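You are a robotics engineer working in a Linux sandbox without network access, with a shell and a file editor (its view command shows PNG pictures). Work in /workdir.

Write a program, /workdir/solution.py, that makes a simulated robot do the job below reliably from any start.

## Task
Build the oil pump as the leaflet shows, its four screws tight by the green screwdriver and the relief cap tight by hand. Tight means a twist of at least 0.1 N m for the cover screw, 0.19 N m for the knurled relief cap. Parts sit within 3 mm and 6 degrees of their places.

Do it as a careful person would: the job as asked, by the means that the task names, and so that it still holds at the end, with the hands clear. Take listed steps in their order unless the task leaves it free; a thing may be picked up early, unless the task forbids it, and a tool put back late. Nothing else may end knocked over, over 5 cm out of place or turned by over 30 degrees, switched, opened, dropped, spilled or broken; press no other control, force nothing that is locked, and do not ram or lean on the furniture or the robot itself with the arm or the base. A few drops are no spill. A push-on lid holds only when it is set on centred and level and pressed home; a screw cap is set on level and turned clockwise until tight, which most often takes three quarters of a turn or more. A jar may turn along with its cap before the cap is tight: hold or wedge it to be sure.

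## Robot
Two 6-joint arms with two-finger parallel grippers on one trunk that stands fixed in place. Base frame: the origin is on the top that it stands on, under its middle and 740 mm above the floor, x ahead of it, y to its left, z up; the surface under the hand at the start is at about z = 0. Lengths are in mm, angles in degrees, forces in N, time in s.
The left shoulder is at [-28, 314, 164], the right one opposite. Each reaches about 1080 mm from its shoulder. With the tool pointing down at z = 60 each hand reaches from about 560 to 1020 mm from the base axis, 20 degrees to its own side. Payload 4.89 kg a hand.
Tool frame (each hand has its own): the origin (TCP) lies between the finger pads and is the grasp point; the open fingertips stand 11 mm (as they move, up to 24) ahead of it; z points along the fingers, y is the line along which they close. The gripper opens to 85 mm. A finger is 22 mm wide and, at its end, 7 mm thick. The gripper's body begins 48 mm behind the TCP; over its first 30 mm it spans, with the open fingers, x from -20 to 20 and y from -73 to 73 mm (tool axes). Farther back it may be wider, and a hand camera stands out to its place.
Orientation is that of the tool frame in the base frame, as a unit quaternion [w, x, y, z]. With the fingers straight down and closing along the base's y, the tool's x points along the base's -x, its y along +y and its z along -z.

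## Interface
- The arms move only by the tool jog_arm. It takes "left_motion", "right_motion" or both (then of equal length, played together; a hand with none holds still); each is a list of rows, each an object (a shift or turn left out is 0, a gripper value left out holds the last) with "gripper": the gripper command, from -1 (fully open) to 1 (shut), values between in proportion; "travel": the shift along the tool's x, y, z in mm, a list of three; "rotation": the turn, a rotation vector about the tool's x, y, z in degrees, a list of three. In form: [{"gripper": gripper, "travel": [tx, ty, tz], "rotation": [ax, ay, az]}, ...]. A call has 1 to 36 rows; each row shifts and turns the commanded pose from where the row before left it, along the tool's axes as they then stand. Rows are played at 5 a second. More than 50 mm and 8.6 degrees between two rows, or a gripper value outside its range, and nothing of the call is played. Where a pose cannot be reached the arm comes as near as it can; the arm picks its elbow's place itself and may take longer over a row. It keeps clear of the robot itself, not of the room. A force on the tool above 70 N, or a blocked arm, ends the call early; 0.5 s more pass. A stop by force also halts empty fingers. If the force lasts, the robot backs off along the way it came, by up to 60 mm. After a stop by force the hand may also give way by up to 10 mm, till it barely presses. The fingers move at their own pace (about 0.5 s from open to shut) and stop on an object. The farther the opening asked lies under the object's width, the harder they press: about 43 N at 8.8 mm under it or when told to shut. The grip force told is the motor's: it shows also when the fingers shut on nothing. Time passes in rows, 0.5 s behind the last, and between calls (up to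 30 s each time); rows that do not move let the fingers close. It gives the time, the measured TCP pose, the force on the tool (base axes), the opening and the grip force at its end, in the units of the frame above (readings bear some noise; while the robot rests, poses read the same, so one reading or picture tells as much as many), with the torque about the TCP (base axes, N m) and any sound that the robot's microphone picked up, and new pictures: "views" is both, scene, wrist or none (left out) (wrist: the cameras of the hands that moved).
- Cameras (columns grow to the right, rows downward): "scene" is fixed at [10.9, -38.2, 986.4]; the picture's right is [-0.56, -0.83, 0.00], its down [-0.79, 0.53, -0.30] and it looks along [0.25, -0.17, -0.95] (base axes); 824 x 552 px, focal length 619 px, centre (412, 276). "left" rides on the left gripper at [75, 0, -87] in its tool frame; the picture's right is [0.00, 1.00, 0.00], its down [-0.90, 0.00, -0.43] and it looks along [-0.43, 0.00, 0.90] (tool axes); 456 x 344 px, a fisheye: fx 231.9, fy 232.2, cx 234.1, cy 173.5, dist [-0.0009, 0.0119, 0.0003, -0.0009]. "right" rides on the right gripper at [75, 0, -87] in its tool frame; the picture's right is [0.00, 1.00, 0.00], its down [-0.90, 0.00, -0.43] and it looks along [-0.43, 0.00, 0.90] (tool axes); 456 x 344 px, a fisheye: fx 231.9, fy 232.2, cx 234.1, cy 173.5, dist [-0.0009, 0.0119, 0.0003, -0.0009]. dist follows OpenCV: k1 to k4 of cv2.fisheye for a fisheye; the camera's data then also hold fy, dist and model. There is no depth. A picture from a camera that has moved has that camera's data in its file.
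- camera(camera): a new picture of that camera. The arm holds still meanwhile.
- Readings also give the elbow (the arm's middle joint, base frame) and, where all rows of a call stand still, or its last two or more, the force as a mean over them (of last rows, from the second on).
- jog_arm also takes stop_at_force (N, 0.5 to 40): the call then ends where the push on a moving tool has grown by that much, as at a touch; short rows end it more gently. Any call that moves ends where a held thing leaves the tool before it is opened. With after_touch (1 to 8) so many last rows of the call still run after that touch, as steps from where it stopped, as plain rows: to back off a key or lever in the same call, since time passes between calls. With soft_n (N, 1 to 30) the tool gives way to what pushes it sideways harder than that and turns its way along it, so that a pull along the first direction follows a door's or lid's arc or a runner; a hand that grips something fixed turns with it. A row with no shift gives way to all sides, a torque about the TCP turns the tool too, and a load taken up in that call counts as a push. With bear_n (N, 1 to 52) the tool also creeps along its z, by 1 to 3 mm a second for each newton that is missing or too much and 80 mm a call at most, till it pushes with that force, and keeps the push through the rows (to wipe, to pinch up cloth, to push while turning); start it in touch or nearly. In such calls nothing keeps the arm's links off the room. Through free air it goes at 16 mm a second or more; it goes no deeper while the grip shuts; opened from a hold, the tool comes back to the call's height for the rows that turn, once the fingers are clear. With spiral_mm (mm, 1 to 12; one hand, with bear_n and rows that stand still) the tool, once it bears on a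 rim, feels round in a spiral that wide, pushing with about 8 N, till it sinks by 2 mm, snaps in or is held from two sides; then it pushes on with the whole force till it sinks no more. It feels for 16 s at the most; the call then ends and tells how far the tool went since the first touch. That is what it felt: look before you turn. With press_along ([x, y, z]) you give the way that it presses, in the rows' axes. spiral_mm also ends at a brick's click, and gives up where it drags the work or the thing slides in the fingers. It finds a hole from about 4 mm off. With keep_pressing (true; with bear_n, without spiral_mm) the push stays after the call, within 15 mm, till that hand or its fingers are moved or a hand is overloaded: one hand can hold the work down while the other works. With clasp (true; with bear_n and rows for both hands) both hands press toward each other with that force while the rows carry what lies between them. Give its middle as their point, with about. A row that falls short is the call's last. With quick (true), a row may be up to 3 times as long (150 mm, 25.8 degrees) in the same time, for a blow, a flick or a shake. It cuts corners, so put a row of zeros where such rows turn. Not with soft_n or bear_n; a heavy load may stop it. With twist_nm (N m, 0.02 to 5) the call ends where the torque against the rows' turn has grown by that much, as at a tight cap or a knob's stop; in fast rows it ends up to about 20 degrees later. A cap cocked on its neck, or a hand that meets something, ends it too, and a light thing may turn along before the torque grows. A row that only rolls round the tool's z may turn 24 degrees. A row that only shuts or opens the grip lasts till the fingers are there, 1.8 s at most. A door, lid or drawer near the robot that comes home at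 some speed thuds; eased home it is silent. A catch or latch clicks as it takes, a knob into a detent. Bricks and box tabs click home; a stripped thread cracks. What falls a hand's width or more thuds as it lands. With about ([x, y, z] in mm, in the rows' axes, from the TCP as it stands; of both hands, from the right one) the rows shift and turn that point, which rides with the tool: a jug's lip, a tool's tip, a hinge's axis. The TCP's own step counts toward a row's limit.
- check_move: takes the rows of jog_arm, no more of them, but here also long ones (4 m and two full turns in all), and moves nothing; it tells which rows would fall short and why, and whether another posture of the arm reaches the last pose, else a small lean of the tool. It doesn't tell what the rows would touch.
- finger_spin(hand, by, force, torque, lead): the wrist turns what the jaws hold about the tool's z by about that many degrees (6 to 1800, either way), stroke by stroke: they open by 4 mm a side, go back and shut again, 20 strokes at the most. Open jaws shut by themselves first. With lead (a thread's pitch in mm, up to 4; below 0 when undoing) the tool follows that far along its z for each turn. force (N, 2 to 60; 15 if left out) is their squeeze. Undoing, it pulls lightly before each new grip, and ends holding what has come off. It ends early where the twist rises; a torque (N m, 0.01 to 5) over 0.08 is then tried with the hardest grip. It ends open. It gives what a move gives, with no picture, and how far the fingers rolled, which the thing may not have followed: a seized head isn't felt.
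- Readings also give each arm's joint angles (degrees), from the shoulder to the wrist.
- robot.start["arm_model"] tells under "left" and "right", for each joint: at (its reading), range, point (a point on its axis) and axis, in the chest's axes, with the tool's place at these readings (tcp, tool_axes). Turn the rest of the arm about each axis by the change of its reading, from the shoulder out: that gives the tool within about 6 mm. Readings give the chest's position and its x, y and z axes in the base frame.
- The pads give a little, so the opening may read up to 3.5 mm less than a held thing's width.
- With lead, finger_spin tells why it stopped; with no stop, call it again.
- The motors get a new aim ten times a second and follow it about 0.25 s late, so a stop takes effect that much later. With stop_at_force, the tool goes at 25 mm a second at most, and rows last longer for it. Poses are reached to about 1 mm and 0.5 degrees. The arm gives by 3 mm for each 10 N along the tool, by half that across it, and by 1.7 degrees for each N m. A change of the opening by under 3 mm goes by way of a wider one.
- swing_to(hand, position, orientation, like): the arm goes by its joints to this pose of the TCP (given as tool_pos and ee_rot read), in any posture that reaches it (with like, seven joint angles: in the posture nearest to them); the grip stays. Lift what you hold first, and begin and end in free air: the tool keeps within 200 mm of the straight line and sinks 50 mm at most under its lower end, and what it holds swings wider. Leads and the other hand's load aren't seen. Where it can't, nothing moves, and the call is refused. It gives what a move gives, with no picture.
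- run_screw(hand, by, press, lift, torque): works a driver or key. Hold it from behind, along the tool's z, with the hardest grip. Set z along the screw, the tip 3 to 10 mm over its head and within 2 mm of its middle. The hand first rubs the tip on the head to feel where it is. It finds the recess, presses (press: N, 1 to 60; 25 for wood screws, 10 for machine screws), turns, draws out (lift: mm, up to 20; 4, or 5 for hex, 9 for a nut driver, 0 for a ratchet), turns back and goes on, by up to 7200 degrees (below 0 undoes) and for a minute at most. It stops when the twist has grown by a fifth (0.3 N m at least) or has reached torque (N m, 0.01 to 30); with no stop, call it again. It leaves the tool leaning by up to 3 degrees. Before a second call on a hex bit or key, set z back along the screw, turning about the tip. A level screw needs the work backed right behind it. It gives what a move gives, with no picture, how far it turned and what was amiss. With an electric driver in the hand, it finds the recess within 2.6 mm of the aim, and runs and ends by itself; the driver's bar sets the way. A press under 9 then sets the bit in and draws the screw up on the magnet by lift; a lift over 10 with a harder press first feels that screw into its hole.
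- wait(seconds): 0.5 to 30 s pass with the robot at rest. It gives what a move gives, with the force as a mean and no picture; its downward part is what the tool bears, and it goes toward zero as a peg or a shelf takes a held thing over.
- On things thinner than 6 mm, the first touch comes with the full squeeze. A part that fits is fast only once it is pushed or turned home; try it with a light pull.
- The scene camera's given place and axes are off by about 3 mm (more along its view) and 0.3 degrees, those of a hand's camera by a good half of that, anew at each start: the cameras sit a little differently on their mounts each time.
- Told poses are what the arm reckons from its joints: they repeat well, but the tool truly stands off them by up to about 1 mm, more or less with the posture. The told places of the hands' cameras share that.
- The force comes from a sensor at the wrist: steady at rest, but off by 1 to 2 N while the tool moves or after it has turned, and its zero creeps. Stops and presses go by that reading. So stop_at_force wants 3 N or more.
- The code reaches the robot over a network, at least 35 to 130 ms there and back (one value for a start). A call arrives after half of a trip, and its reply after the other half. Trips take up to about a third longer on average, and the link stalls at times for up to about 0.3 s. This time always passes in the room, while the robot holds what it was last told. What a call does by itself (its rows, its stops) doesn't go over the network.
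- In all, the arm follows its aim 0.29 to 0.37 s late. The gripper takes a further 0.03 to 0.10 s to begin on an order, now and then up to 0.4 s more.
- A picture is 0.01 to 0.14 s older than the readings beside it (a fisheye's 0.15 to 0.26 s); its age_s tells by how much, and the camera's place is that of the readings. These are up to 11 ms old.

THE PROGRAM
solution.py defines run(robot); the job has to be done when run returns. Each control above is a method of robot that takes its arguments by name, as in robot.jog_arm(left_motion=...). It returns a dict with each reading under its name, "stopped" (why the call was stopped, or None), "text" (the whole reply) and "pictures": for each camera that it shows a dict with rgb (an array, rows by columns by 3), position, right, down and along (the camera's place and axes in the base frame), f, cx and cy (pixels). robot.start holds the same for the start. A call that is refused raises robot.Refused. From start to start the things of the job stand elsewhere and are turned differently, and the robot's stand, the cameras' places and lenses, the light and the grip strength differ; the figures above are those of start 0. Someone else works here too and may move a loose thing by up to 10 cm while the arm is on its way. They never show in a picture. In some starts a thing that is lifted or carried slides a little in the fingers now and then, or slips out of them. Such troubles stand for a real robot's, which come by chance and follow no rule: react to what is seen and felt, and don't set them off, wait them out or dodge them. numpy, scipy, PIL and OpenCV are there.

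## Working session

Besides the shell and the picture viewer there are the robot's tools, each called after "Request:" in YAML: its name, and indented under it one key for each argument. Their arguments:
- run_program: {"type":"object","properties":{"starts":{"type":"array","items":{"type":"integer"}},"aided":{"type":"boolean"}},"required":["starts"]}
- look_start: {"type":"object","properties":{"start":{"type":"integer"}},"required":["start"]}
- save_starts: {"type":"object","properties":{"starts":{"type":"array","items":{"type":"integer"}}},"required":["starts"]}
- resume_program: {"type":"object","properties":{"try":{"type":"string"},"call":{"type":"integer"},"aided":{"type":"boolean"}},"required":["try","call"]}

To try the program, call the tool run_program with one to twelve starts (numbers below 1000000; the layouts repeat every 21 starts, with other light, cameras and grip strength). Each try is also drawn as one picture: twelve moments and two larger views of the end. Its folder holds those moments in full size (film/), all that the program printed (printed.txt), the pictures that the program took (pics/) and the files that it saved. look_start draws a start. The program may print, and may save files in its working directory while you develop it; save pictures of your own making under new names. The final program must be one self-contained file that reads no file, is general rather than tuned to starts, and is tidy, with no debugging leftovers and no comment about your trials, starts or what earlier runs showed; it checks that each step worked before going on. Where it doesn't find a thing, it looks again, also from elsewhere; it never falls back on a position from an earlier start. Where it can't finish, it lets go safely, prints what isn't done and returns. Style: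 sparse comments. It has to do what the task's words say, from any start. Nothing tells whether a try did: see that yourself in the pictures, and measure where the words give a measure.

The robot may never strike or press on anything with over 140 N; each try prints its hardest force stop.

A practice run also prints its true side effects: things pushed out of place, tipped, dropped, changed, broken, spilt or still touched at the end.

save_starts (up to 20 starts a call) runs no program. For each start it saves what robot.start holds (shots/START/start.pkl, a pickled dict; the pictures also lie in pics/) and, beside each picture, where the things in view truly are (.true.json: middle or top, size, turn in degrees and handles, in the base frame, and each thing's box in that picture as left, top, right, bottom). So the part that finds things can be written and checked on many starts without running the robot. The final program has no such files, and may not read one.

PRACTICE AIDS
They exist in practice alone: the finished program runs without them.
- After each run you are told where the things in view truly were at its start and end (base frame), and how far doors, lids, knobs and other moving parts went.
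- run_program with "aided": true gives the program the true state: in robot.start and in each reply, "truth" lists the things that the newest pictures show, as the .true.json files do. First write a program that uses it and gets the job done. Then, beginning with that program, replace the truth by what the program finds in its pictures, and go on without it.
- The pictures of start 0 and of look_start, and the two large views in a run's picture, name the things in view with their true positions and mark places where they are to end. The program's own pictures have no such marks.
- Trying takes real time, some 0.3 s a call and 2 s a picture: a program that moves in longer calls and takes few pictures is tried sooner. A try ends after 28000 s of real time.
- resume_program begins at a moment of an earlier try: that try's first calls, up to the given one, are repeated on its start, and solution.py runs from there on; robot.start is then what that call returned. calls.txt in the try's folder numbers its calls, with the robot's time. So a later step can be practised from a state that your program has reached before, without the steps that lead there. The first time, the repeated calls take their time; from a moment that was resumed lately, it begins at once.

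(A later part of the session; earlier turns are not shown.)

```bash
cd /workdir; sed -n '/RETURNED/,$p' runs/029_start11/trace.txt | cut -c1-200; grep -h "END" runs/029_*/trace.txt; grep -h -A3 "proud cap" runs/029_start1[1589]/trace.txt | cut -c1-200 | head -40
```

```text
[1861 p105 c717] RETURNED True
[1861 p105 c717] TAKE piston [-105.  -188.1   11.4] tilt 0 left cost 3.0 w14/30 pitch 12 to [  0. -92.  43.] 0
[1879 p106 c723]   there True true-belief [-0.9  0.   0. ] tilt 0
[1885 p106 c726]   gap 14.1 off [-0.   0.   0.5]
[1890 p107 c731]   hover piston gap 14.1 true-belief [-0.2 -0.1 -0.1] tilt 0
[1890 p107 c731]   station [-0.1  0.1  0. ]
[1897 p107 c734]   sink [  0.2 -91.6  43. ] 
[1901 p107 c738] DONE piston
[1901 p107 c738] TAKE spring [-136.6    8.4   13.4] tilt 0 left cost 0.9 w13/29 pitch 0 to [  0. -92.  44.] 0
[1908 p108 c744]   there True true-belief [-0.8  0.5 -0. ] tilt 0
[1914 p108 c747]   gap 13.3 off [-0.2  0.  -0.4]
[1920 p109 c752]   hover spring gap 13.3 true-belief [-0.4 -0.5  0.1] tilt 0
[1920 p109 c752]   station [-0.1  0.1  0. ]
[1927 p109 c755]   sink [  0.1 -92.   44.4] 
[1937 p109 c762]   sink tool [  0.5 -92.3  94.2] row 13: touch
[1939 p109 c764]   proud spring -0.3
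[1939 p109 c764] DONE spring
[1939 p109 c764] TAKE cap [ 63.  -22.   19.4] tilt 0 right cost 0.7 w32/48 pitch 0 to [  0.  -92.   44.5] 0
[1953 p110 c770]   there True true-belief [-0.4 -0.   0. ] tilt 0
[1959 p110 c773]   gap 30.8 off [-0.1  0.  -0.5]
[1964 p111 c778]   hover cap gap 30.8 true-belief [ 0.2 -0.4 -0.1] tilt 0
[1964 p111 c778]   station [0.2 0.1 0. ]
[1972 p111 c781]   sink [ -0.8 -91.5  45. ] row 14: touch
[1982 p111 c788]   sink tool [  0.7 -92.3 106.5] row 13: touch
[1984 p111 c790]   proud cap -0.3
[1984 p111 c790] DONE cap
[2042 p111 c794]   work tool [ -0.4 -91.7  84.3] lean 1.0 q6 15 gap 47.1 fingers rolled: 720.0; strokes: 6
[2081 p111 c795]   work tool [ -0.4 -91.8  82.7] lean 1.2 q6 32 gap 47.1 fingers rolled: 348.0; strokes: 5; stopped: the twist at the wrist rose to the torque asked for
[2089 p111 c800]   sink tool [ -0.1 -92.3 101.9] row 14: touch
[2091 p111 c802]   proud cap -0.7
[2091 p111 c802] CAP True
[2094 p111 c804] !! the pump is built
[2094 p111 c804] END real 2540
[2107 p113 c823] END real 2460
[1939 p258 c930] END real 2356
[2094 p111 c804] END real 2540
[2880 p178 c1181] END real 3326
[2891 p260 c1276] END real 3586
[2086 p113 c805] END real 2381
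[2248 p105 c788] END real 2642
[2108 p125 c872] END real 2545
[2440 p123 c876] END real 2896
[2385 p124 c889] END real 2764
[2567 p148 c996] END real 2957
[2758 p171 c1120] END real 3291
[1984 p111 c790]   proud cap -0.3
[1984 p111 c790] DONE cap
[2042 p111 c794]   work tool [ -0.4 -91.7  84.3] lean 1.0 q6 15 gap 47.1 fingers rolled: 720.0; strokes: 6
[2081 p111 c795]   work tool [ -0.4 -91.8  82.7] lean 1.2 q6 32 gap 47.1 fingers rolled: 348.0; strokes: 5; stopped: the twist at the wrist rose to the torque asked for
--
[2091 p111 c802]   proud cap -0.7
[2091 p111 c802] CAP True
[2094 p111 c804] !! the pump is built
[2094 p111 c804] END real 2540
--
[1983 p113 c791]   proud cap -0.1
[1983 p113 c791] DONE cap
[2034 p113 c795]   work tool [  0.4 -92.9  85.7] lean 0.5 q6 106 gap 47.2 fingers rolled: 720.0; strokes: 5
[2072 p113 c796]   work tool [  0.7 -92.1  84.5] lean 1.2 q6 56 gap 47.2 fingers rolled: 343.0; strokes: 4; stopped: the twist at the wrist rose to the torque asked for
--
[2082 p113 c803]   proud cap -0.6
[2082 p113 c803] CAP True
[2086 p113 c805] !! the pump is built
[2086 p113 c805] END real 2381
--
[2252 p123 c861]   proud cap -0.4
[2252 p123 c861] DONE cap
[2323 p123 c865]   work tool [  0.5 -91.8  85.1] lean 1.3 q6 -32 gap 47.2 fingers rolled: 500.0; strokes: 6
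[2386 p123 c866]   work tool [  0.4 -92.1  83.8] lean 1.5 q6 -43 gap 47.5 fingers rolled: 410.0; strokes: 7
--
[2436 p123 c874]   proud cap -0.7
[2436 p123 c874] CAP True
[2440 p123 c876] !! the pump is built
[2440 p123 c876] END real 2896
--
[2271 p124 c875]   proud cap 0.5
[2271 p124 c875] DONE cap
[2331 p124 c879]   work tool [  1.1 -91.8  84.7] lean 1.0 q6 -14 gap 47.3 fingers rolled: 720.0; strokes: 6
[2371 p124 c880]   work tool [  0.7 -92.   83.3] lean 1.6 q6 -2 gap 47.6 fingers rolled: 355.0; strokes: 5; stopped: the twist at the wrist rose to the torque asked for
--
[2381 p124 c887]   proud cap 0.1
[2381 p124 c887] CAP True
[2385 p124 c889] !! the pump is built
[2385 p124 c889] END real 2764
```

```bash
cd /workdir; sed -n '/TAKE idler/,$p' runs/029_start10/trace.txt | cut -c1-250 | head -30; echo; sed -n '/TAKE housing/,/DONE housing/p' runs/029_start14/trace.txt | cut -c1-250;  sed -n '/TAKE driver/,$p' runs/029_start14/trace.txt | sed 's/array//g' | cut -c1-220
```

```text
[435 p44 c223] TAKE idler [-211.9  121.5   26.3] tilt 0 left cost 1.0 w12/28 pitch 0 to [ -0.  -16.   17.5] 0
[445 p45 c229]   there True true-belief [-1.3 -0.1  0.5] tilt 0
[451 p45 c232]   gap 12.2 off [-0.4  0.   0.3]
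[455 p45 c235] !! setback: stopped on the way: stopped in row 1 (left hand): the held thing left the tool; the commanded pose is now the measured one
[504 p51 c258] searched [-212.2  121.3  104.4] 130 []
[507 p51 c259] BALKED right  [107.9  -0.6 114.5  86.6 123.4  20.7] [105.   0.  35.  35.  90.   0.] [-50.6 -15.2 105.1  89.8  89.7  -0.6]
[512 p51 c261] BALKED right  [110.3  -2.4 108.4  80.9 130.8  31.4] [105.   0.  35.  35.  90.   0.] [-50.6 -15.2 105.1  89.8  89.7  -0.6]
[515 p51 c262] BALKED right  [110.2  -2.4 108.5  81.5 130.2  30.9] [105.   0.  35.  35.  90.   0.] [-50.6 -15.2 105.1  89.8  89.7  -0.6]
[518 p51 c263] BALKED right  [110.4  -2.3 108.6  81.4 130.5  30.8] [105.   0.  35.  35.  90.   0.] [-50.6 -15.2 105.1  89.8  89.7  -0.6]
[525 p51 c265] BALKED right  [110.4  -2.3 108.6  81.4 130.5  30.8] [105.   0.  35.  35.  90.   0.] [-49.7 -15.1 105.1  90.3  90.3   0.2]
[532 p51 c267] BALKED right the right upper arm leant on something, up to 9 N [109.6  -3.3 104.   78.4 114.5  39.2] [105.   0.  35.  35.  90.   0.] [-49.7 -15.1 105.1  90.3  90.3   0.2]
[534 p51 c268] BALKED right the right upper arm leant on something, up to 10 N [109.6  -3.3 104.   78.4 114.4  39.2] [105.   0.  35.  35.  90.   0.] [-49.7 -15.1 105.1  90.3  90.3   0.2]
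[754 p79 c367] survey [ 300.8 -187.3   -0.7] extra {} missing {'idler': 1} real 1042
[976 p108 c464] survey [ 300.8 -187.3   -0.7] extra {} missing {'idler': 1} real 1276
[976 p108 c464] !! setback: no idler is to be seen
[1168 p138 c557] survey [ 300.8 -187.3   -0.7] extra {} missing {'idler': 1} real 1509
[1168 p138 c557] !! setback: no idler is to be seen
[1361 p168 c650] survey [ 300.8 -187.3   -0.7] extra {} missing {'idler': 1} real 1726
[1361 p168 c650] !! setback: no idler is to be seen
[1554 p198 c743] survey [ 300.8 -187.3   -0.7] extra {} missing {'idler': 1} real 1936
[1554 p198 c743] !! setback: no idler is to be seen
[1746 p228 c837] survey [ 300.8 -187.3   -0.7] extra {} missing {'idler': 1} real 2143
[1746 p228 c837] !! setback: no idler is to be seen
[1939 p258 c930] survey [ 300.8 -187.3   -0.7] extra {} missing {'idler': 1} real 2356
[1939 p258 c930] END real 2356

[353 p43 c187] TAKE housing [-106.8  -44.7    9.1] tilt 0 right cost 3.1 w58/74 pitch 11 to [-0. -0. 28.] 0
[361 p44 c193]   there True true-belief [ 0.2 -0.6  0. ] tilt 0
[389 p47 c209] searched [-106.7  -45.1    9.1] 45 [('housing', [-154.0, 32.0, 9.0], 0, 0.84)]
[389 p47 c209] !! setback: the fingers did not shut on the housing
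[392 p47 c211] TAKE housing [-154.4   31.8    9.1] tilt 0 right cost 6.2 w58/74 pitch 35 to [-0. -0. 28.] 0
[409 p48 c216]   there True true-belief [-0.6 -0.3  0. ] tilt 0
[417 p48 c219]   gap 58.1 off [-0.3  0.   0.1]
[420 p48 c221] !! setback: a straight move ended early: stopped in row 6 (right hand): the held thing left the tool; the commanded pose is now the measured one
[462 p56 c248] searched [-154.8   31.5   87.1] 130 [('housing', [-157.0, 19.0, 9.0], 0, 0.89)]
[462 p56 c248] TAKE housing [-157.3   19.     9.1] tilt 0 right cost 12.4 w58/67 pitch 24 to [-190.   -80.     0.1] 0
[488 p57 c253]   there True true-belief [-0.1 -0.6  0. ] tilt 0
[494 p57 c256]   gap 58.1 off [-0.3  0.   0.4]
[500 p58 c261]   hover housing gap 58.1 true-belief [-0.1 -4.1 -6.8] tilt 28
[508 p58 c263]   sink [-190.1  -79.6    1.6] row 13: touch
[528 p61 c277] searched [-190.   -79.7   10.5] 45 [('housing', [-190.0, -81.0, 9.0], 0, 0.88)]
[528 p61 c277] TAKE housing [-190.1  -80.7    9.1] tilt 0 right cost 2.1 w58/74 pitch 11 to [-0. -0. 28.] 0
[535 p62 c282]   there True true-belief [-0.4  0.   0. ] tilt 0
[542 p62 c285]   gap 58.1 off [-0.6 -0.  -0.2]
[548 p63 c290]   hover housing gap 58.1 true-belief [-0.7  0.2  0.4] tilt 0
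[548 p63 c290]   station [-0.1 -0.4 -0. ]
[559 p63 c293]   sink [ 0.2  0.3 28.2] row 29: touch
[570 p63 c300]   sink tool [ 0.1  0.3 67.4] row 13: touch
[573 p63 c302]   proud housing 0.0
[573 p63 c302] DONE housing
[1106 p86 c582] TAKE driver [ 134.4 -221.6   14.2] tilt 86 right cost 0.0 w33/50 pitch 90 to False False
[1114 p87 c587]   there True true-belief [-0.  -4.3  0.9] tilt 0
[1120 p87 c590]   gap 33.7 off [-0.1  0.  -0.4]
[1141 p88 c599]   sighted by left (([ 0.1,  0. , -4.4]), ([-0. ,  0.4,  0. ])) true-belief [3.8 0.7 0.2] tilt 86
[1148 p88 c602]   gap 24.1 off [0.1 0.  0.1]
[1153 p88 c605] HANDED to left (([ 0. ,  0.2, -0. ]), ([ 0.1, -0. ,  0. ])) 24.1
[1165 p88 c610]   gap 33.7 off [ 0.5 -0.   0.9]
[1170 p88 c613] HANDED to right (([ 0.1,  0. , -0.9]), ([-0. ,  0.1,  0. ])) 33.7
[1173 p89 c617]   sighted by left (([ 0.2,  0. , -0.6]), ([ 0. ,  0.1, -0. ])) true-belief [ 3.9  0.3 -0.8] tilt 87
[1198 p93 c631] GAUGED True (([ 1. , -0.2,  0.9]), ([-0.3, -0.1,  0. ]))
[1204 p93 c632] SCREW [20.  43.  67.5] lean 0.0 [-63.8 -42.4 132.1  89.7  90.   -3.8]
[1209 p94 c635]   hover driver gap 33.7 true-belief [ 2.9 -3.2 -2.5] tilt 86
[1209 p94 c635]   station [-0.2 -0.3 -0. ]
[1214 p94 c637]   sink [19.  42.8 67.8] row 13: touch
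[1277 p94 c639]   work [19.9 44.3 69.9] lean 0.3 q6 127 gap 33.3 turned: 785.0
[1323 p94 c640]   work [18.9 44.9 68.1] lean 0.5 q6 111 gap 32.3 turned: 727.0
[1353 p94 c641]   work [19.3 41.  61.3] lean 1.1 q6 -4 gap 32.3 turned: 434.0; stopped: the twist has grown
[1355 p94 c643] TIGHT (20, 43, 0)
[1366 p95 c648]   sighted by left (([ 1.9, -0.2,  0.9]), ([-0.3, -0.5, -0. ])) true-belief [ 3.4  0.7 -1.9] tilt 87
[1376 p96 c653] !! setback: stopped on the way: stopped in row 12 (right hand): the held thing left the tool; the commanded pose is now the measured one
[1420 p102 c675] searched [ -1.9 286.4 332.4] 130 [('dowel', [93.0, 256.0, 4.0], 89, 0.48), ('dowel', [63.0, 255.0, 6.0], 84, 0.39), ('dowel', [122.0, 259.0, 10.0], 83, 0.44)]
[1561 p130 c760] survey [ 250.5 -587.2   -0.1] extra {} missing {} real 2026
[1561 p130 c760] TAKE driver [144.1 264.2  14.3] tilt 86 right cost 0.0 w33/50 pitch 90 to False False
[1599 p131 c767]   there True true-belief [-2.8 -0.8  0.9] tilt 22
[1606 p131 c770]   gap 34.3 off [0.1 0.  0. ]
[1628 p132 c779]   sighted by left (([ 2.1,  0. , -2. ]), ([-0. , -0.3, -0. ])) true-belief [ 3.  -0.9 -0.8] tilt 87
[1636 p132 c782]   gap 26.7 off [-1.2  0.   0.6]
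[1640 p132 c785] HANDED to left (([-0. ,  0.6,  1.2]), ([ 0., -0.,  0.])) 26.7
[1652 p132 c790]   gap 34.3 off [0.3 0.  0.2]
[1656 p132 c793] HANDED to right (([-0.1, -0. , -0.2]), ([-0. ,  0.1,  0. ])) 34.3
[1660 p133 c797]   sighted by left (([-0.7,  0. , -0.3]), ([ 0. ,  0.2, -0. ])) true-belief [ 3.6 -1.  -1.9] tilt 87
[1685 p137 c811] GAUGED True (([-0.6, -3.4, -0.1]), ([-1.3,  0.3,  0. ]))
[1691 p137 c812] SCREW [-20.  -43.   67.5] lean 0.0 [-81.4 -37.5 130.4  92.9  90.   -1.4]
[1696 p138 c815]   hover driver gap 34.0 true-belief [-2.1 -3.8 -1.6] tilt 87
[1696 p138 c815]   station [-0.4 -0.2 -0. ]
[1702 p138 c817]   sink [-19.5 -43.2  67.4] row 13: touch
[1766 p138 c819]   work [-17.8 -43.3  67.2] lean 1.1 q6 -28 gap 33.7 turned: 0.0; stopped: the bit has found no recess
[1768 p138 c821] !! setback: the screw is not known to be tight: the bit has found no recess
[1781 p139 c828]   sighted by left (([ 0.3, -3.4,  0.5]), ([-1.3, -0.3, -0. ])) true-belief [ 3.4 -3.1 -1.7] tilt 87
[1806 p143 c842] GAUGED True (([ 0.7, -1.6,  0. ]), ([-0.6, -0.2, -0. ]))
[1812 p143 c843] SCREW [-20.  -43.   67.5] lean 0.0 [-81.  -37.1 130.3  93.2  90.   -1. ]
[1817 p144 c846]   hover driver gap 33.7 true-belief [-1.6 -3.7 -2.5] tilt 87
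[1817 p144 c846]   station [-0.6 -0.2  0. ]
[1822 p144 c848]   sink [-22.1 -44.1  69.3] row 11: touch
[1878 p144 c850]   work [-19.3 -44.5  69.4] lean 0.2 q6 126 gap 33.7 turned: 794.0
[1928 p144 c851]   work [-19.1 -43.3  66.7] lean 0.3 q6 106 gap 33.3 turned: 908.0
[1939 p144 c852]   work [-19.3 -43.6  60.9] lean 0.5 q6 103 gap 33.3 turned: 163.0; stopped: the twist has grown
[1941 p144 c854] TIGHT (-20, -43, 2)
[1955 p145 c859]   sighted by left (([ 0.2, -1.6,  0.6]), ([-0.6, -0.3, -0. ])) true-belief [ 3.5 -2.7 -2.2] tilt 86
[1980 p149 c873] GAUGED True (([-0.5, -1.2,  0.5]), ([-0.4,  0.1, -0. ]))
[1986 p149 c874] SCREW [-20.   43.   67.5] lean 1.5 [-75.  -48.  132.9  83.5  90.4 -15. ]
[1991 p150 c877]   hover driver gap 33.3 true-belief [-0.9 -3.4 -1.6] tilt 88
[1991 p150 c877]   station [ 0.3 -0.5 -0. ]
[1997 p150 c879]   sink [-19.8  42.2  67.8] row 14: touch
[2053 p150 c881]   work [-21.   43.2  69.8] lean 1.9 q6 131 gap 33.3 turned: 643.0
[2075 p150 c882]   work [-21.1  42.5  64.9] lean 1.7 q6 124 gap 32.7 turned: 182.0; stopped: the bit has found no recess
[2077 p150 c884] !! setback: the screw is not known to be tight: the bit has found no recess
[2094 p151 c891]   sighted by left (([ 0.1, -1.2,  5.1]), ([-0.4, -0.3, -0. ])) true-belief [ 3.  -2.3 -2. ] tilt 87
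[2119 p155 c905] GAUGED True (([ 0.8, -0.5,  4.8]), ([ 0. , -0.2, -0. ]))
[2125 p155 c906] SCREW [-20.   43.   67.5] lean 1.5 [-74.7 -47.8 133.5  84.3  90.4 -14.7]
[2130 p156 c909]   hover driver gap 32.7 true-belief [-0.5 -4.9 -0.2] tilt 87
[2130 p156 c909]   station [ 0.3 -0.4 -0. ]
[2136 p156 c911]   sink [-20.4  43.7  62.9] row 17: touch
[2180 p156 c913]   work [-20.2  42.5  60.8] lean 1.9 q6 134 gap 32.7 turned: 332.0; stopped: the bit has found no recess
[2182 p156 c915] !! setback: the screw is not known to be tight: the bit has found no recess
[2198 p157 c922]   sighted by left (([ 0.6, -0.5, 11.1]), ([ 0. , -0.8, -0. ])) true-belief [ 3.4 -3.5 -1.6] tilt 87
[2224 p161 c936] GAUGED False (([-0.3, -0.3, 10.9]), ([-0.2, -0.4, -0. ]))
[2228 p162 c940]   sighted by left (([ 0.1, -0.3, 11.4]), ([-0.2, -0.7, -0. ])) true-belief [ 2.9 -2.5 -2.5] tilt 87
[2236 p162 c943]   gap 27.7 off [-0.1  0.   0.6]
[2241 p162 c946] HANDED to left (([0. , 0.1, 0. ]), ([-0.2,  0. , -0. ])) 27.7
[2250 p162 c951]   gap 33.3 off [-0.2  0.   0.8]
[2254 p162 c954] HANDED to right (([ 0.4,  0. , -0.7]), ([ 0. , -0.2,  0. ])) 33.3
[2258 p163 c958]   sighted by left (([ 0.1,  0. , -0.9]), ([ 0. , -0.1,  0. ])) true-belief [ 3.2 -2.6 -2. ] tilt 86
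[2283 p167 c972] GAUGED True (([-0.7,  0.2, -1.6]), ([0.2, 0.5, 0. ]))
[2289 p167 c973] SCREW [-20.   43.   67.5] lean 1.5 [-74.5 -47.9 132.6  83.3  90.4 -14.5]
[2294 p168 c976]   hover driver gap 33.3 true-belief [-1.6 -4.2 -1.3] tilt 88
[2294 p168 c976]   station [ 0.3 -0.4 -0. ]
[2300 p168 c978]   sink [-20.   42.2  62.6] row 18: touch
[2337 p168 c980]   work [-22.1  41.   58.7] lean 1.0 q6 58 gap 32.7 turned: 297.0; stopped: the twist has grown
[2339 p168 c982] !! setback: the screw is not known to be tight: the twist has grown
[2354 p169 c989]   sighted by left (([2.3, 0.2, 0.9]), ([ 0.2, -1. ,  0. ])) true-belief [ 3.3 -2.3 -2. ] tilt 88
[2368 p171 c997] !! setback: stopped on the way: stopped in row 10 (right hand): the held thing left the tool; the commanded pose is now the measured one
[2411 p177 c1019] searched [ -1.3 287.9 334.7] 130 [('driver', [-82.0, 226.0, 36.0], 80, 0.29)]
[2552 p205 c1104] survey [ 250.5 -587.2   -0.1] extra {'dowel': 1} missing {'driver': 1} real 3186
[2552 p205 c1104] !! setback: the driver cannot be reached
[2734 p234 c1196] survey [ 250.5 -587.2   -0.1] extra {'dowel': 1} missing {'driver': 1} real 3381
[2734 p234 c1196] !! setback: no driver is to be seen
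[2891 p260 c1276] survey [ 250.5 -587.2   -0.1] extra {'dowel': 1} missing {'driver': 1} real 3586
[2891 p260 c1276] END real 3586
```

View /workdir/runs/029_start14/film.png

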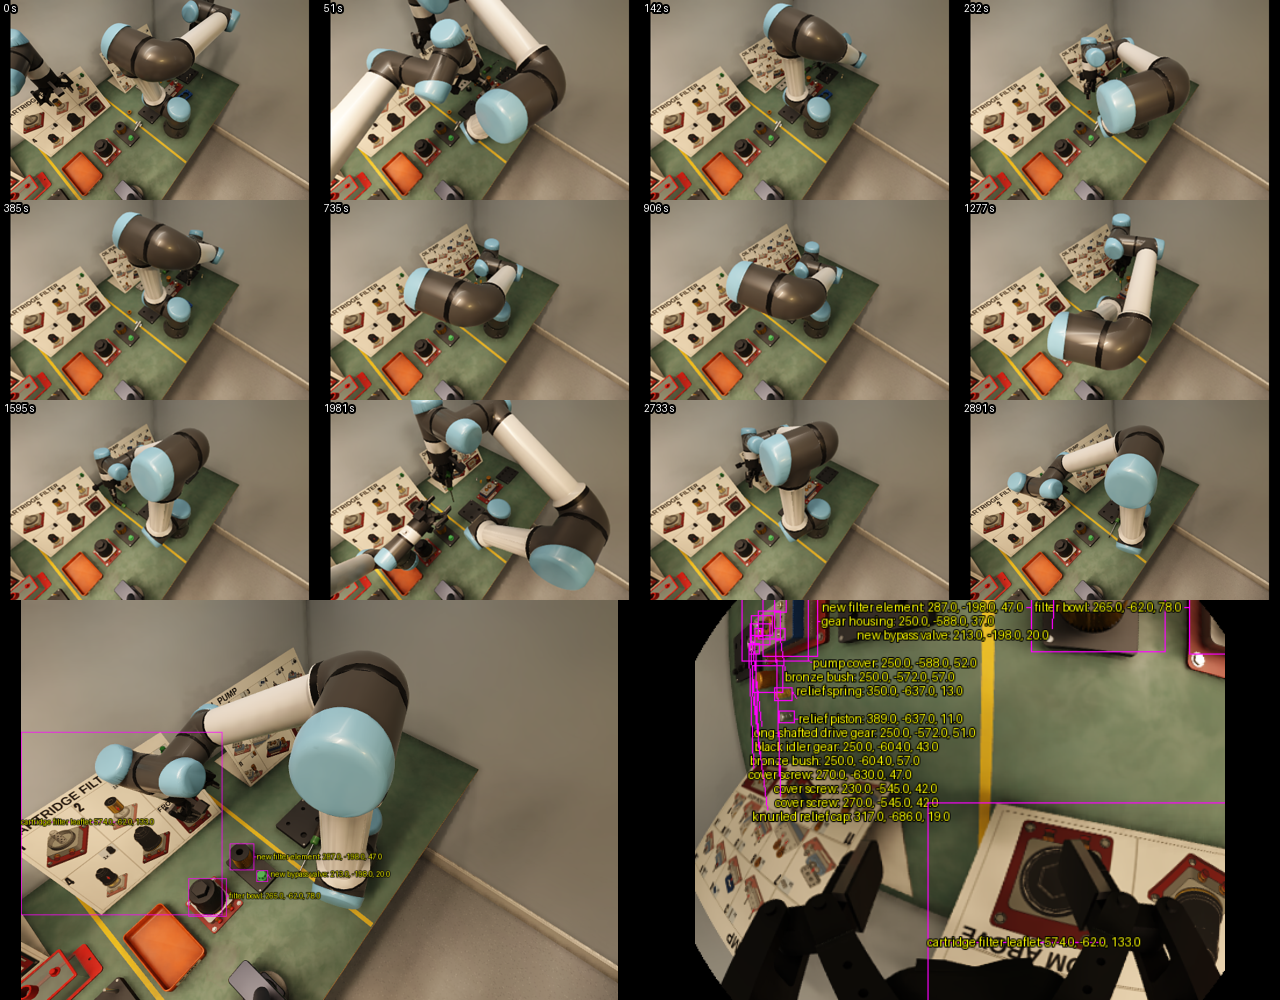

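```bash
cd /workdir; for n in 11 15 17 19 16 18 0; do echo "== $n"; grep  "SCREW\|work \[\|GAUGED\|!!\|BALK" runs/029_start$n/trace.txt | sed 's/array//g; s/ p[0-9]* c[0-9]*//; s/stopped: the //; s/turned: /t/' | cut -c1-130; done
```

```text
== 11
[864] GAUGED True (([1.4, 1.4, 3.1]), ([ 0.5, -0.4,  0. ]))
[870] SCREW [20.  43.  67.5] lean 0.0 [ 26.1 -17.1 120.7 103.7  90.  -13.9]
[943]   work [16.2 39.1 70.9] lean 1.4 q6 136 gap 33.1 t31.0
[988]   work [16.5 42.  72.4] lean 1.3 q6 138 gap 32.3 t665.0
[1041]   work [16.3 40.3 70.3] lean 1.2 q6 121 gap 31.9 t969.0
[1052]   work [19.6 39.2 61.6] lean 1.6 q6 101 gap 31.9 t223.0; twist has grown
[1089] GAUGED False (([5.8, 0.3, 3.2]), ([ 0.1, -1.9, -0. ]))
[1144] GAUGED True (([ 1.2, -0.4, -1.7]), ([-0.1, -0.5, -0. ]))
[1150] SCREW [-20.  -43.   67.5] lean 0.0 [ 13.1 -33.  128.5  95.6  90.   -6.9]
[1226]   work [-22.9 -45.3  70.7] lean 1.3 q6 130 gap 31.9 t715.0
[1274]   work [-22.5 -47.2  68. ] lean 1.7 q6 111 gap 31.9 t911.0
[1302]   work [-17.5 -39.8  61.3] lean 2.2 q6 -39 gap 31.9 t391.0; twist has grown
[1337] GAUGED False (([ 5.8, -1. , -1.4]), ([-0.3, -2. , -0. ]))
[1392] GAUGED True (([ 0.4,  1.5, -0.9]), ([ 0.6, -0.3,  0. ]))
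[1398] SCREW [-20.   43.   67.5] lean 0.0 [ 29.2 -21.7 123.1 101.3  90.  -10.8]
[1467]   work [-22.   43.2  71.5] lean 0.3 q6 135 gap 31.9 t483.0
[1515]   work [-22.7  43.   68.5] lean 0.2 q6 119 gap 31.9 t819.0
[1553]   work [-18.8  44.2  61.4] lean 0.2 q6 -55 gap 31.5 t551.0; twist has grown
[1591] GAUGED True (([ 0.7, -0.1, -0.7]), ([-0. , -0.4, -0. ]))
[1597] SCREW [ 20.  -43.   67.5] lean 0.0 [ 11.4 -27.1 126.   98.9  90.   -8.6]
[1672]   work [ 17.1 -44.6  70.8] lean 0.7 q6 133 gap 31.5 t453.0
[1721]   work [ 17.  -45.4  68.8] lean 1.0 q6 117 gap 31.5 t970.0
[1770]   work [ 17.6 -45.3  67. ] lean 1.1 q6 102 gap 31.5 t970.0
[1778]   work [ 21.9 -44.1  61. ] lean 1.9 q6 19 gap 31.5 t95.0; twist has grown
[2094] !! the pump is built
== 15
[681] !! setback: the screw is not where it was
[921] GAUGED True (([ 0.4, -0.4, -0.5]), ([-0.1, -0.1,  0. ]))
[927] SCREW [20.  43.  67.5] lean 0.0 [ 26.  -17.4 120.5 103.   90.  -14. ]
[1001]   work [19.9 40.7 69.9] lean 0.6 q6 126 gap 33.2 t794.0
[1056]   work [19.6 39.7 66.7] lean 0.7 q6 107 gap 33.2 t907.0
[1078]   work [23.2 43.5 61.2] lean 1.2 q6 5 gap 33.2 t252.0; twist has grown
[1116] GAUGED True (([ 3.3, -0.8, -0.1]), ([-0.2, -1.1, -0. ]))
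[1122] SCREW [-20.  -43.   67.5] lean 0.0 [ 13.3 -32.6 128.7  96.   90.   -6.7]
[1195]   work [-20.2 -44.4  69.8] lean 1.1 q6 130 gap 32.9 t914.0
[1249]   work [-20.7 -44.9  67.5] lean 1.4 q6 110 gap 32.9 t908.0
[1259]   work [-18.3 -44.3  61.3] lean 1.9 q6 57 gap 32.9 t117.0; twist has grown
[1296] GAUGED False (([ 4.3, -1. , -0.1]), ([-0.5, -1.3, -0. ]))
[1357] GAUGED True (([ 1.6,  0.2, -0.9]), ([ 0. , -0.2, -0. ]))
[1363] SCREW [-20.   43.   67.5] lean 0.0 [ 29.2 -21.6 123.  101.4  90.  -10.8]
[1431]   work [-20.9  41.2  70.3] lean 0.6 q6 123 gap 32.9 t704.0
[1488]   work [-20.1  39.5  67.4] lean 1.2 q6 104 gap 32.5 t907.0
[1517]   work [-18.8  45.6  61. ] lean 1.7 q6 -72 gap 32.5 t367.0; twist has grown
[1558] GAUGED False (([ 4.5, -0.6, -0.6]), ([-0.1, -1.3, -0. ]))
[1617] GAUGED True (([ 0.3, -0. , -0.3]), ([ 0.1, -0.2, -0. ]))
[1623] SCREW [ 20.  -43.   67.5] lean 0.0 [ 11.6 -27.2 126.2  98.9  90.   -8.4]
[1693]   work [ 18.9 -43.1  70.8] lean 0.4 q6 132 gap 31.8 t382.0
[1747]   work [ 18.3 -43.8  67.5] lean 0.5 q6 112 gap 31.8 t907.0
[1777]   work [ 21.5 -44.4  61.2] lean 0.5 q6 24 gap 31.8 t456.0; twist has grown
[2086] !! the pump is built
== 17
[996] GAUGED True (([-0.3, -0.9, -1.2]), ([-0.3,  0.2,  0. ]))
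[1002] SCREW [20.  43.  67.5] lean 0.0 [-36.5 -39.  130.8  91.8  90.  -16.5]
[1078]   work [18.2 44.4 69.9] lean 0.5 q6 130 gap 33.3 t746.0
[1132]   work [17.3 42.7 67.5] lean 0.6 q6 111 gap 33.3 t912.0
[1150]   work [21.9 43.9 61.6] lean 0.8 q6 -62 gap 33.3 t186.0; twist has grown
[1185] GAUGED True (([ 2.3, -1.1, -0.8]), ([-0.4, -0.7,  0. ]))
[1191] SCREW [-20.  -43.   67.5] lean 0.0 [-59.6 -41.6 131.7  90.   90.  -19.6]
[1255]   work [-20.4 -42.3  70.6] lean 0.3 q6 130 gap 33.3 t585.0
[1309]   work [-20.2 -42.   68.6] lean 0.5 q6 111 gap 32.7 t912.0
[1338]   work [-19.6 -43.2  61.7] lean 1.7 q6 -33 gap 32.7 t390.0; twist has grown
[1373] GAUGED False (([ 3.4, -1.6, -0.7]), ([-0.5, -1. , -0. ]))
[1428] GAUGED True (([ 1.6,  1.2, -1.3]), ([ 0.4, -0.2,  0. ]))
[1434] SCREW [-20.   43.   67.5] lean 0.0 [-43.2 -47.1 133.   85.8  90.   -3.2]
[1501]   work [-22.6  44.3  70.5] lean 1.0 q6 126 gap 32.7 t847.0
[1556]   work [-23.7  44.5  67.8] lean 1.3 q6 107 gap 32.3 t912.0
[1576]   work [-18.4  41.4  61.5] lean 1.3 q6 -33 gap 32.3 t209.0; twist has grown
[1611] GAUGED False (([ 4.1, -0.5, -1. ]), ([-0., -1., -0.]))
[1665] GAUGED True (([-1.2, -0.4, -0.9]), ([-0.2,  0.6,  0. ]))
[1671] SCREW [ 20.  -43.   67.5] lean 0.0 [-51.4 -34.9 129.4  94.6  90.  -11.4]
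[1742]   work [ 17.3 -41.6  70.2] lean 0.1 q6 127 gap 32.3 t858.0
[1793]   work [ 17.5 -42.   66.8] lean 0.3 q6 107 gap 32.0 t912.0
[1811]   work [ 21.3 -43.8  61.3] lean 0.7 q6 -42 gap 32.0 t209.0; twist has grown
[2108] !! the pump is built
== 19
[625] BALKED right  [98.1  0.  35.5 37.3 92.7  1.3] [ 63.   6. 122. 128.  90. -12.] [-10.3 -15.2 105.4  90.3  89.6  -0.4]
[627] BALKED right  [98.1 -0.1 35.6 37.4 92.8  1.4] [ 63.   6. 122. 128.  90. -12.] [-10.3 -15.2 105.4  90.3  89.6  -0.4]
[631] BALKED right  [97.7 -3.3 44.1 46.5 90.6 12.5] [ 63.   6. 122. 128.  90. -12.] [-10.3 -15.3 105.4  90.3  89.6  -0.4]
[633] BALKED right  [97.8 -3.3 44.1 46.6 90.6 12.5] [ 63.   6. 122. 128.  90. -12.] [-10.3 -15.2 105.4  90.3  89.6  -0.4]
[637] BALKED right  [97.8 -3.3 44.1 46.6 90.6 12.5] [ 63.   6. 122. 128.  90. -12.] [-10.  -25.2  75.4  50.4  90.   -0.1]
[639] BALKED right  [97.5 -3.5 44.3 46.6 90.6 12.7] [ 63.   6. 122. 128.  90. -12.] [-10.  -25.2  75.4  50.4  90.   -0.1]
[642] !! setback: stopped on the way: stopped in row 3 (right hand): the arm was blocked (upper arm on something outside); the com
[647] BALKED right  [96.7 -5.  47.2 45.8 99.2 25.4] [ 35.  19. 106. 125.  90.  20.] [-10.  -25.3  75.4  50.4  90.   -0.1]
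[648] BALKED right  [96.9 -4.8 46.9 45.6 99.3 25.5] [ 35.  19. 106. 125.  90.  20.] [-10.  -25.2  75.4  50.4  90.   -0.1]
[650] BALKED right  [96.9 -4.9 46.9 45.6 99.2 25.5] [ 35.  19. 106. 125.  90.  20.] [-10.  -25.2  75.4  50.4  90.   -0.1]
[1057] GAUGED True (([ 1.7, -0.4,  0.8]), ([-0.2, -0.9, -0. ]))
[1064] SCREW [20.  43.  67.5] lean 0.0 [ 26.  -17.2 120.5 103.3  90.  -14. ]
[1137]   work [14.8 44.4 60.7] lean 0.6 q6 13 gap 33.3 t0.0; bit has found no recess
[1139] !! setback: the screw is not known to be tight: the bit has found no recess
[1176] GAUGED False (([ 4.5, -0.4,  1. ]), ([-0.2, -2. , -0. ]))
[1235] GAUGED True (([ 0.4, -0.5, -1.2]), ([-0.3, -0.3, -0. ]))
[1241] SCREW [20.  43.  67.5] lean 0.0 [ 25.9 -17.5 120.4 102.9  90.  -14.1]
[1314]   work [19.  43.1 69.1] lean 0.6 q6 127 gap 33.3 t795.0
[1359]   work [19.3 42.4 67.6] lean 0.5 q6 112 gap 33.3 t725.0
[1379]   work [20.4 41.9 61.3] lean 0.8 q6 96 gap 33.3 t343.0; twist has grown
[1418] GAUGED True (([ 2.5, -1.6, -0.9]), ([-0.6, -1. , -0. ]))
[1424] SCREW [-20.  -43.   67.5] lean 0.0 [ 13.  -32.9 128.7  95.8  90.   -7. ]
[1497]   work [-20.  -44.4  70.9] lean 1.3 q6 132 gap 32.6 t842.0
[1547]   work [-19.9 -45.   69. ] lean 1.5 q6 117 gap 32.6 t964.0
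[1584]   work [-18.6 -42.7  61.1] lean 1.5 q6 61 gap 32.3 t654.0; twist has grown
[1622] GAUGED False (([ 3.4, -1.1, -0.2]), ([-0.4, -1.3, -0. ]))
[1681] GAUGED True (([-0.2,  0.5, -0.6]), ([ 0.1, -0.1,  0. ]))
[1687] SCREW [-20.   43.   67.5] lean 0.0 [ 29.1 -21.9 123.3 101.3  90.  -10.9]
[1757]   work [-20.2  44.1  71.5] lean 0.4 q6 135 gap 32.3 t481.0
[1811]   work [-21.   42.6  68.2] lean 0.4 q6 115 gap 32.0 t996.0
[1839]   work [-18.   44.7  61.7] lean 0.2 q6 -56 gap 32.0 t366.0; twist has grown
[1878] GAUGED True (([ 1.1, -0.9, -0.4]), ([-0.3, -0.6, -0. ]))
[1885] SCREW [ 20.  -43.   67.5] lean 0.0 [ 11.3 -27.2 126.1  99.   90.   -8.7]
[1956]   work [ 19.2 -43.   71.1] lean 0.6 q6 125 gap 32.0 t704.0
[2011]   work [ 19.5 -43.8  67.6] lean 1.1 q6 106 gap 31.6 t906.0
[2033]   work [ 20.2 -43.8  61.5] lean 1.0 q6 96 gap 31.6 t343.0; twist has grown
[2385] !! the pump is built
== 16
[287] BALKED right  [ 21.4 -21.9  95.   72.9  89.8   0. ] [ 15. -22.  95.  73.  90.   0.] [ 71.4  68.   14.2  75.   96.4 -10. ]
[1143] GAUGED True (([-0.5, -0.6, -1.1]), ([-0.2,  0.3,  0. ]))
[1155] SCREW [20.  43.  67.5] lean 1.5 [-43.5 -47.5 132.8  84.1  91.   -3.5]
[1223]   work [19.2 43.1 70.7] lean 1.6 q6 135 gap 33.2 t481.0
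[1272]   work [18.7 43.3 68.1] lean 1.6 q6 120 gap 33.2 t815.0
[1314]   work [20.2 43.3 61.6] lean 1.5 q6 -58 gap 33.2 t546.0; twist has grown
[1351] GAUGED True (([ 1. , -0.9, -1.2]), ([-0.3, -0.4,  0. ]))
[1358] SCREW [-20.  -43.   67.5] lean 2.5 [-70.2 -47.6 132.6  83.1  91.6 -10.2]
[1429]   work [-19.1 -41.8  73.7] lean 1.8 q6 137 gap 33.2 t460.0
[1481]   work [-21. -42.  68.] lean 2.5 q6 123 gap 33.2 t965.0
[1533]   work [-20.2 -44.2  61.5] lean 2.2 q6 8 gap 33.2 t846.0; twist has grown
[1571] GAUGED True (([ 2. , -0.7, -0.8]), ([-0.3, -0.7,  0. ]))
[1577] SCREW [-20.   43.   67.5] lean 4.5 [-53.  -51.6 132.9  77.1  91.8 -13. ]
[1651]   work [-20.4  43.4  70.8] lean 5.0 q6 134 gap 32.8 t481.0
[1697]   work [-21.1  43.2  69.4] lean 4.7 q6 118 gap 32.8 t814.0
[1741]   work [-19.9  43.2  61.8] lean 3.4 q6 -48 gap 32.8 t568.0; twist has grown
[1779] GAUGED True (([ 2.8, -0.6, -1. ]), ([-0.2, -1. ,  0. ]))
[1787] SCREW [ 20.  -43.   67.5] lean 0.0 [-62.1 -43.6 132.1  88.6  90.   -2.1]
[1858]   work [ 19.6 -42.9  70.9] lean 1.2 q6 138 gap 32.8 t481.0
[1906]   work [ 18.8 -43.4  68.3] lean 1.2 q6 122 gap 32.8 t905.0
[1936]   work [ 19.1 -44.5  61.5] lean 1.6 q6 46 gap 32.8 t456.0; twist has grown
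[2248] !! the pump is built
== 18
[730] !! setback: the fingers did not shut on the bush
[1184] GAUGED True (([1.6, 0.3, 1.4]), ([ 0.1, -0.4, -0. ]))
[1196] SCREW [20.  43.  67.5] lean 0.0 [-32.2 -49.8 133.8  84.   90.  -12.2]
[1271]   work [19.2 44.1 69.7] lean 0.3 q6 130 gap 33.2 t914.0
[1327]   work [18.8 44.1 67.6] lean 0.5 q6 111 gap 33.2 t907.0
[1335]   work [19.6 42.5 61.4] lean 1.2 q6 62 gap 33.2 t116.0; twist has grown
[1373] GAUGED True (([2.4, 0.1, 1.6]), ([-0. , -0.6, -0. ]))
[1381] SCREW [-20.  -43.   67.5] lean 4.5 [-55.9 -49.6 133.3  81.2  93.7 -15.8]
[1457]   work [-19.8 -41.6  69.4] lean 5.4 q6 131 gap 33.2 t924.0
[1512]   work [-20.1 -41.9  66.8] lean 5.2 q6 111 gap 33.2 t907.0
[1521]   work [-19.8 -42.9  61.4] lean 4.7 q6 33 gap 33.2 t93.0; twist has grown
[1559] GAUGED True (([ 2.4, -0.5,  1.4]), ([-0.1, -0.6, -0. ]))
[1572] SCREW [-20.   43.   67.5] lean 2.5 [-34.  -56.8 134.7  78.1  92.5 -14. ]
[1646]   work [-21.2  43.6  70.2] lean 3.4 q6 127 gap 32.7 t763.0
[1691]   work [-21.4  43.2  67.8] lean 3.6 q6 111 gap 32.7 t725.0
[1723]   work [-18.8  42.8  61.1] lean 3.0 q6 1 gap 32.7 t433.0; twist has grown
[1759] GAUGED False (([ 3.7, -0.3,  1.8]), ([-0.2, -1. , -0. ]))
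[1817] GAUGED True (([ 2.4, -0.1, -1.6]), ([-0. , -0.7, -0. ]))
[1828] SCREW [ 20.  -43.   67.5] lean 0.0 [-53.8 -47.9 133.   85.1  90.  -13.8]
[1898]   work [ 17.5 -41.6  69.9] lean 1.4 q6 126 gap 32.7 t833.0
[1943]   work [ 17.4 -42.2  67.3] lean 1.5 q6 111 gap 32.7 t725.0
[1972]   work [ 23.3 -43.6  61.3] lean 2.0 q6 -52 gap 32.7 t386.0; twist has grown
[2440] !! the pump is built
== 0
[559] !! setback: the fingers met something beside the cover
[977] GAUGED True (([-1.4,  0.5,  0.9]), ([-0.1,  0.5,  0. ]))
[983] SCREW [20.  43.  67.5] lean 0.0 [ 26.1 -17.5 120.8 103.2  90.  -13.9]
[1055]   work [19.5 41.5 70.2] lean 0.7 q6 128 gap 33.2 t848.0
[1106]   work [19.1 41.2 68.4] lean 0.8 q6 108 gap 33.2 t913.0
[1124]   work [22.  41.2 61.6] lean 0.3 q6 3 gap 33.2 t255.0; twist has grown
[1159] GAUGED True (([-1.1, -0.6,  1.1]), ([-0.3,  0.6,  0. ]))
[1165] SCREW [-20.  -43.   67.5] lean 0.0 [ 13.3 -33.3 129.1  95.9  90.   -6.7]
[1231]   work [-20.6 -44.2  70.4] lean 0.3 q6 124 gap 33.2 t769.0
[1276]   work [-20.3 -44.8  68. ] lean 0.4 q6 108 gap 33.2 t730.0
[1306]   work [-19.2 -44.4  61.7] lean 0.2 q6 47 gap 33.2 t484.0; twist has grown
[1341] GAUGED True (([-0.8, -0.7,  1. ]), ([-0.1,  0.5,  0. ]))
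[1347] SCREW [-20.   43.   67.5] lean 0.0 [ 29.  -21.8 123.5 101.6  90.  -11. ]
[1412]   work [-19.9  41.8  70.8] lean 0.7 q6 135 gap 32.8 t484.0
[1459]   work [-19.7  41.   69.1] lean 0.7 q6 119 gap 32.8 t821.0
[1500]   work [-19.2  43.   61.6] lean 0.4 q6 -56 gap 32.8 t551.0; twist has grown
[1537] GAUGED True (([ 0.3, -0.6,  1.1]), ([-0.5,  0.1,  0. ]))
[1544] SCREW [ 20.  -43.   67.5] lean 0.0 [ 11.5 -27.1 126.3  99.2  90.   -8.5]
[1618]   work [ 20.3 -44.1  70. ] lean 0.5 q6 134 gap 32.8 t836.0
[1669]   work [ 19.8 -43.9  68.8] lean 0.6 q6 118 gap 32.8 t970.0
[1717]   work [ 20.4 -44.5  61.4] lean 0.5 q6 -62 gap 32.4 t781.0; twist has grown
[2107] !! the pump is built
```

```bash
cd /workdir; ls; wc -l src/*.py; cat mk.sh; ls runs | tail -15
```

```text
dev
exps
last.sh
mk.sh
pics
runs
shots
solution.py
src
start0
v
    84 src/10_geom.py
   114 src/20_shapes.py
   101 src/30_arm.py
   283 src/40_robot.py
   151 src/45_grasp.py
   119 src/50_view.py
   115 src/52_edges.py
   337 src/53_find.py
    80 src/55_look.py
   302 src/60_handle.py
   161 src/65_fit.py
   220 src/70_driver.py
    65 src/75_run.py
  2132 total
#!/bin/bash
# experiment build: library + dev logging + given body
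cd /workdir; cat src/[1-7]*.py dev/log.py $1 > solution.py; python3 -c "import ast;ast.parse(open('solution.py').read())"
027_start8
028_start5
028_start9
029_start0
029_start10
029_start11
029_start12
029_start14
029_start15
029_start16
029_start17
029_start18
029_start19
029_start5
029_start9
```

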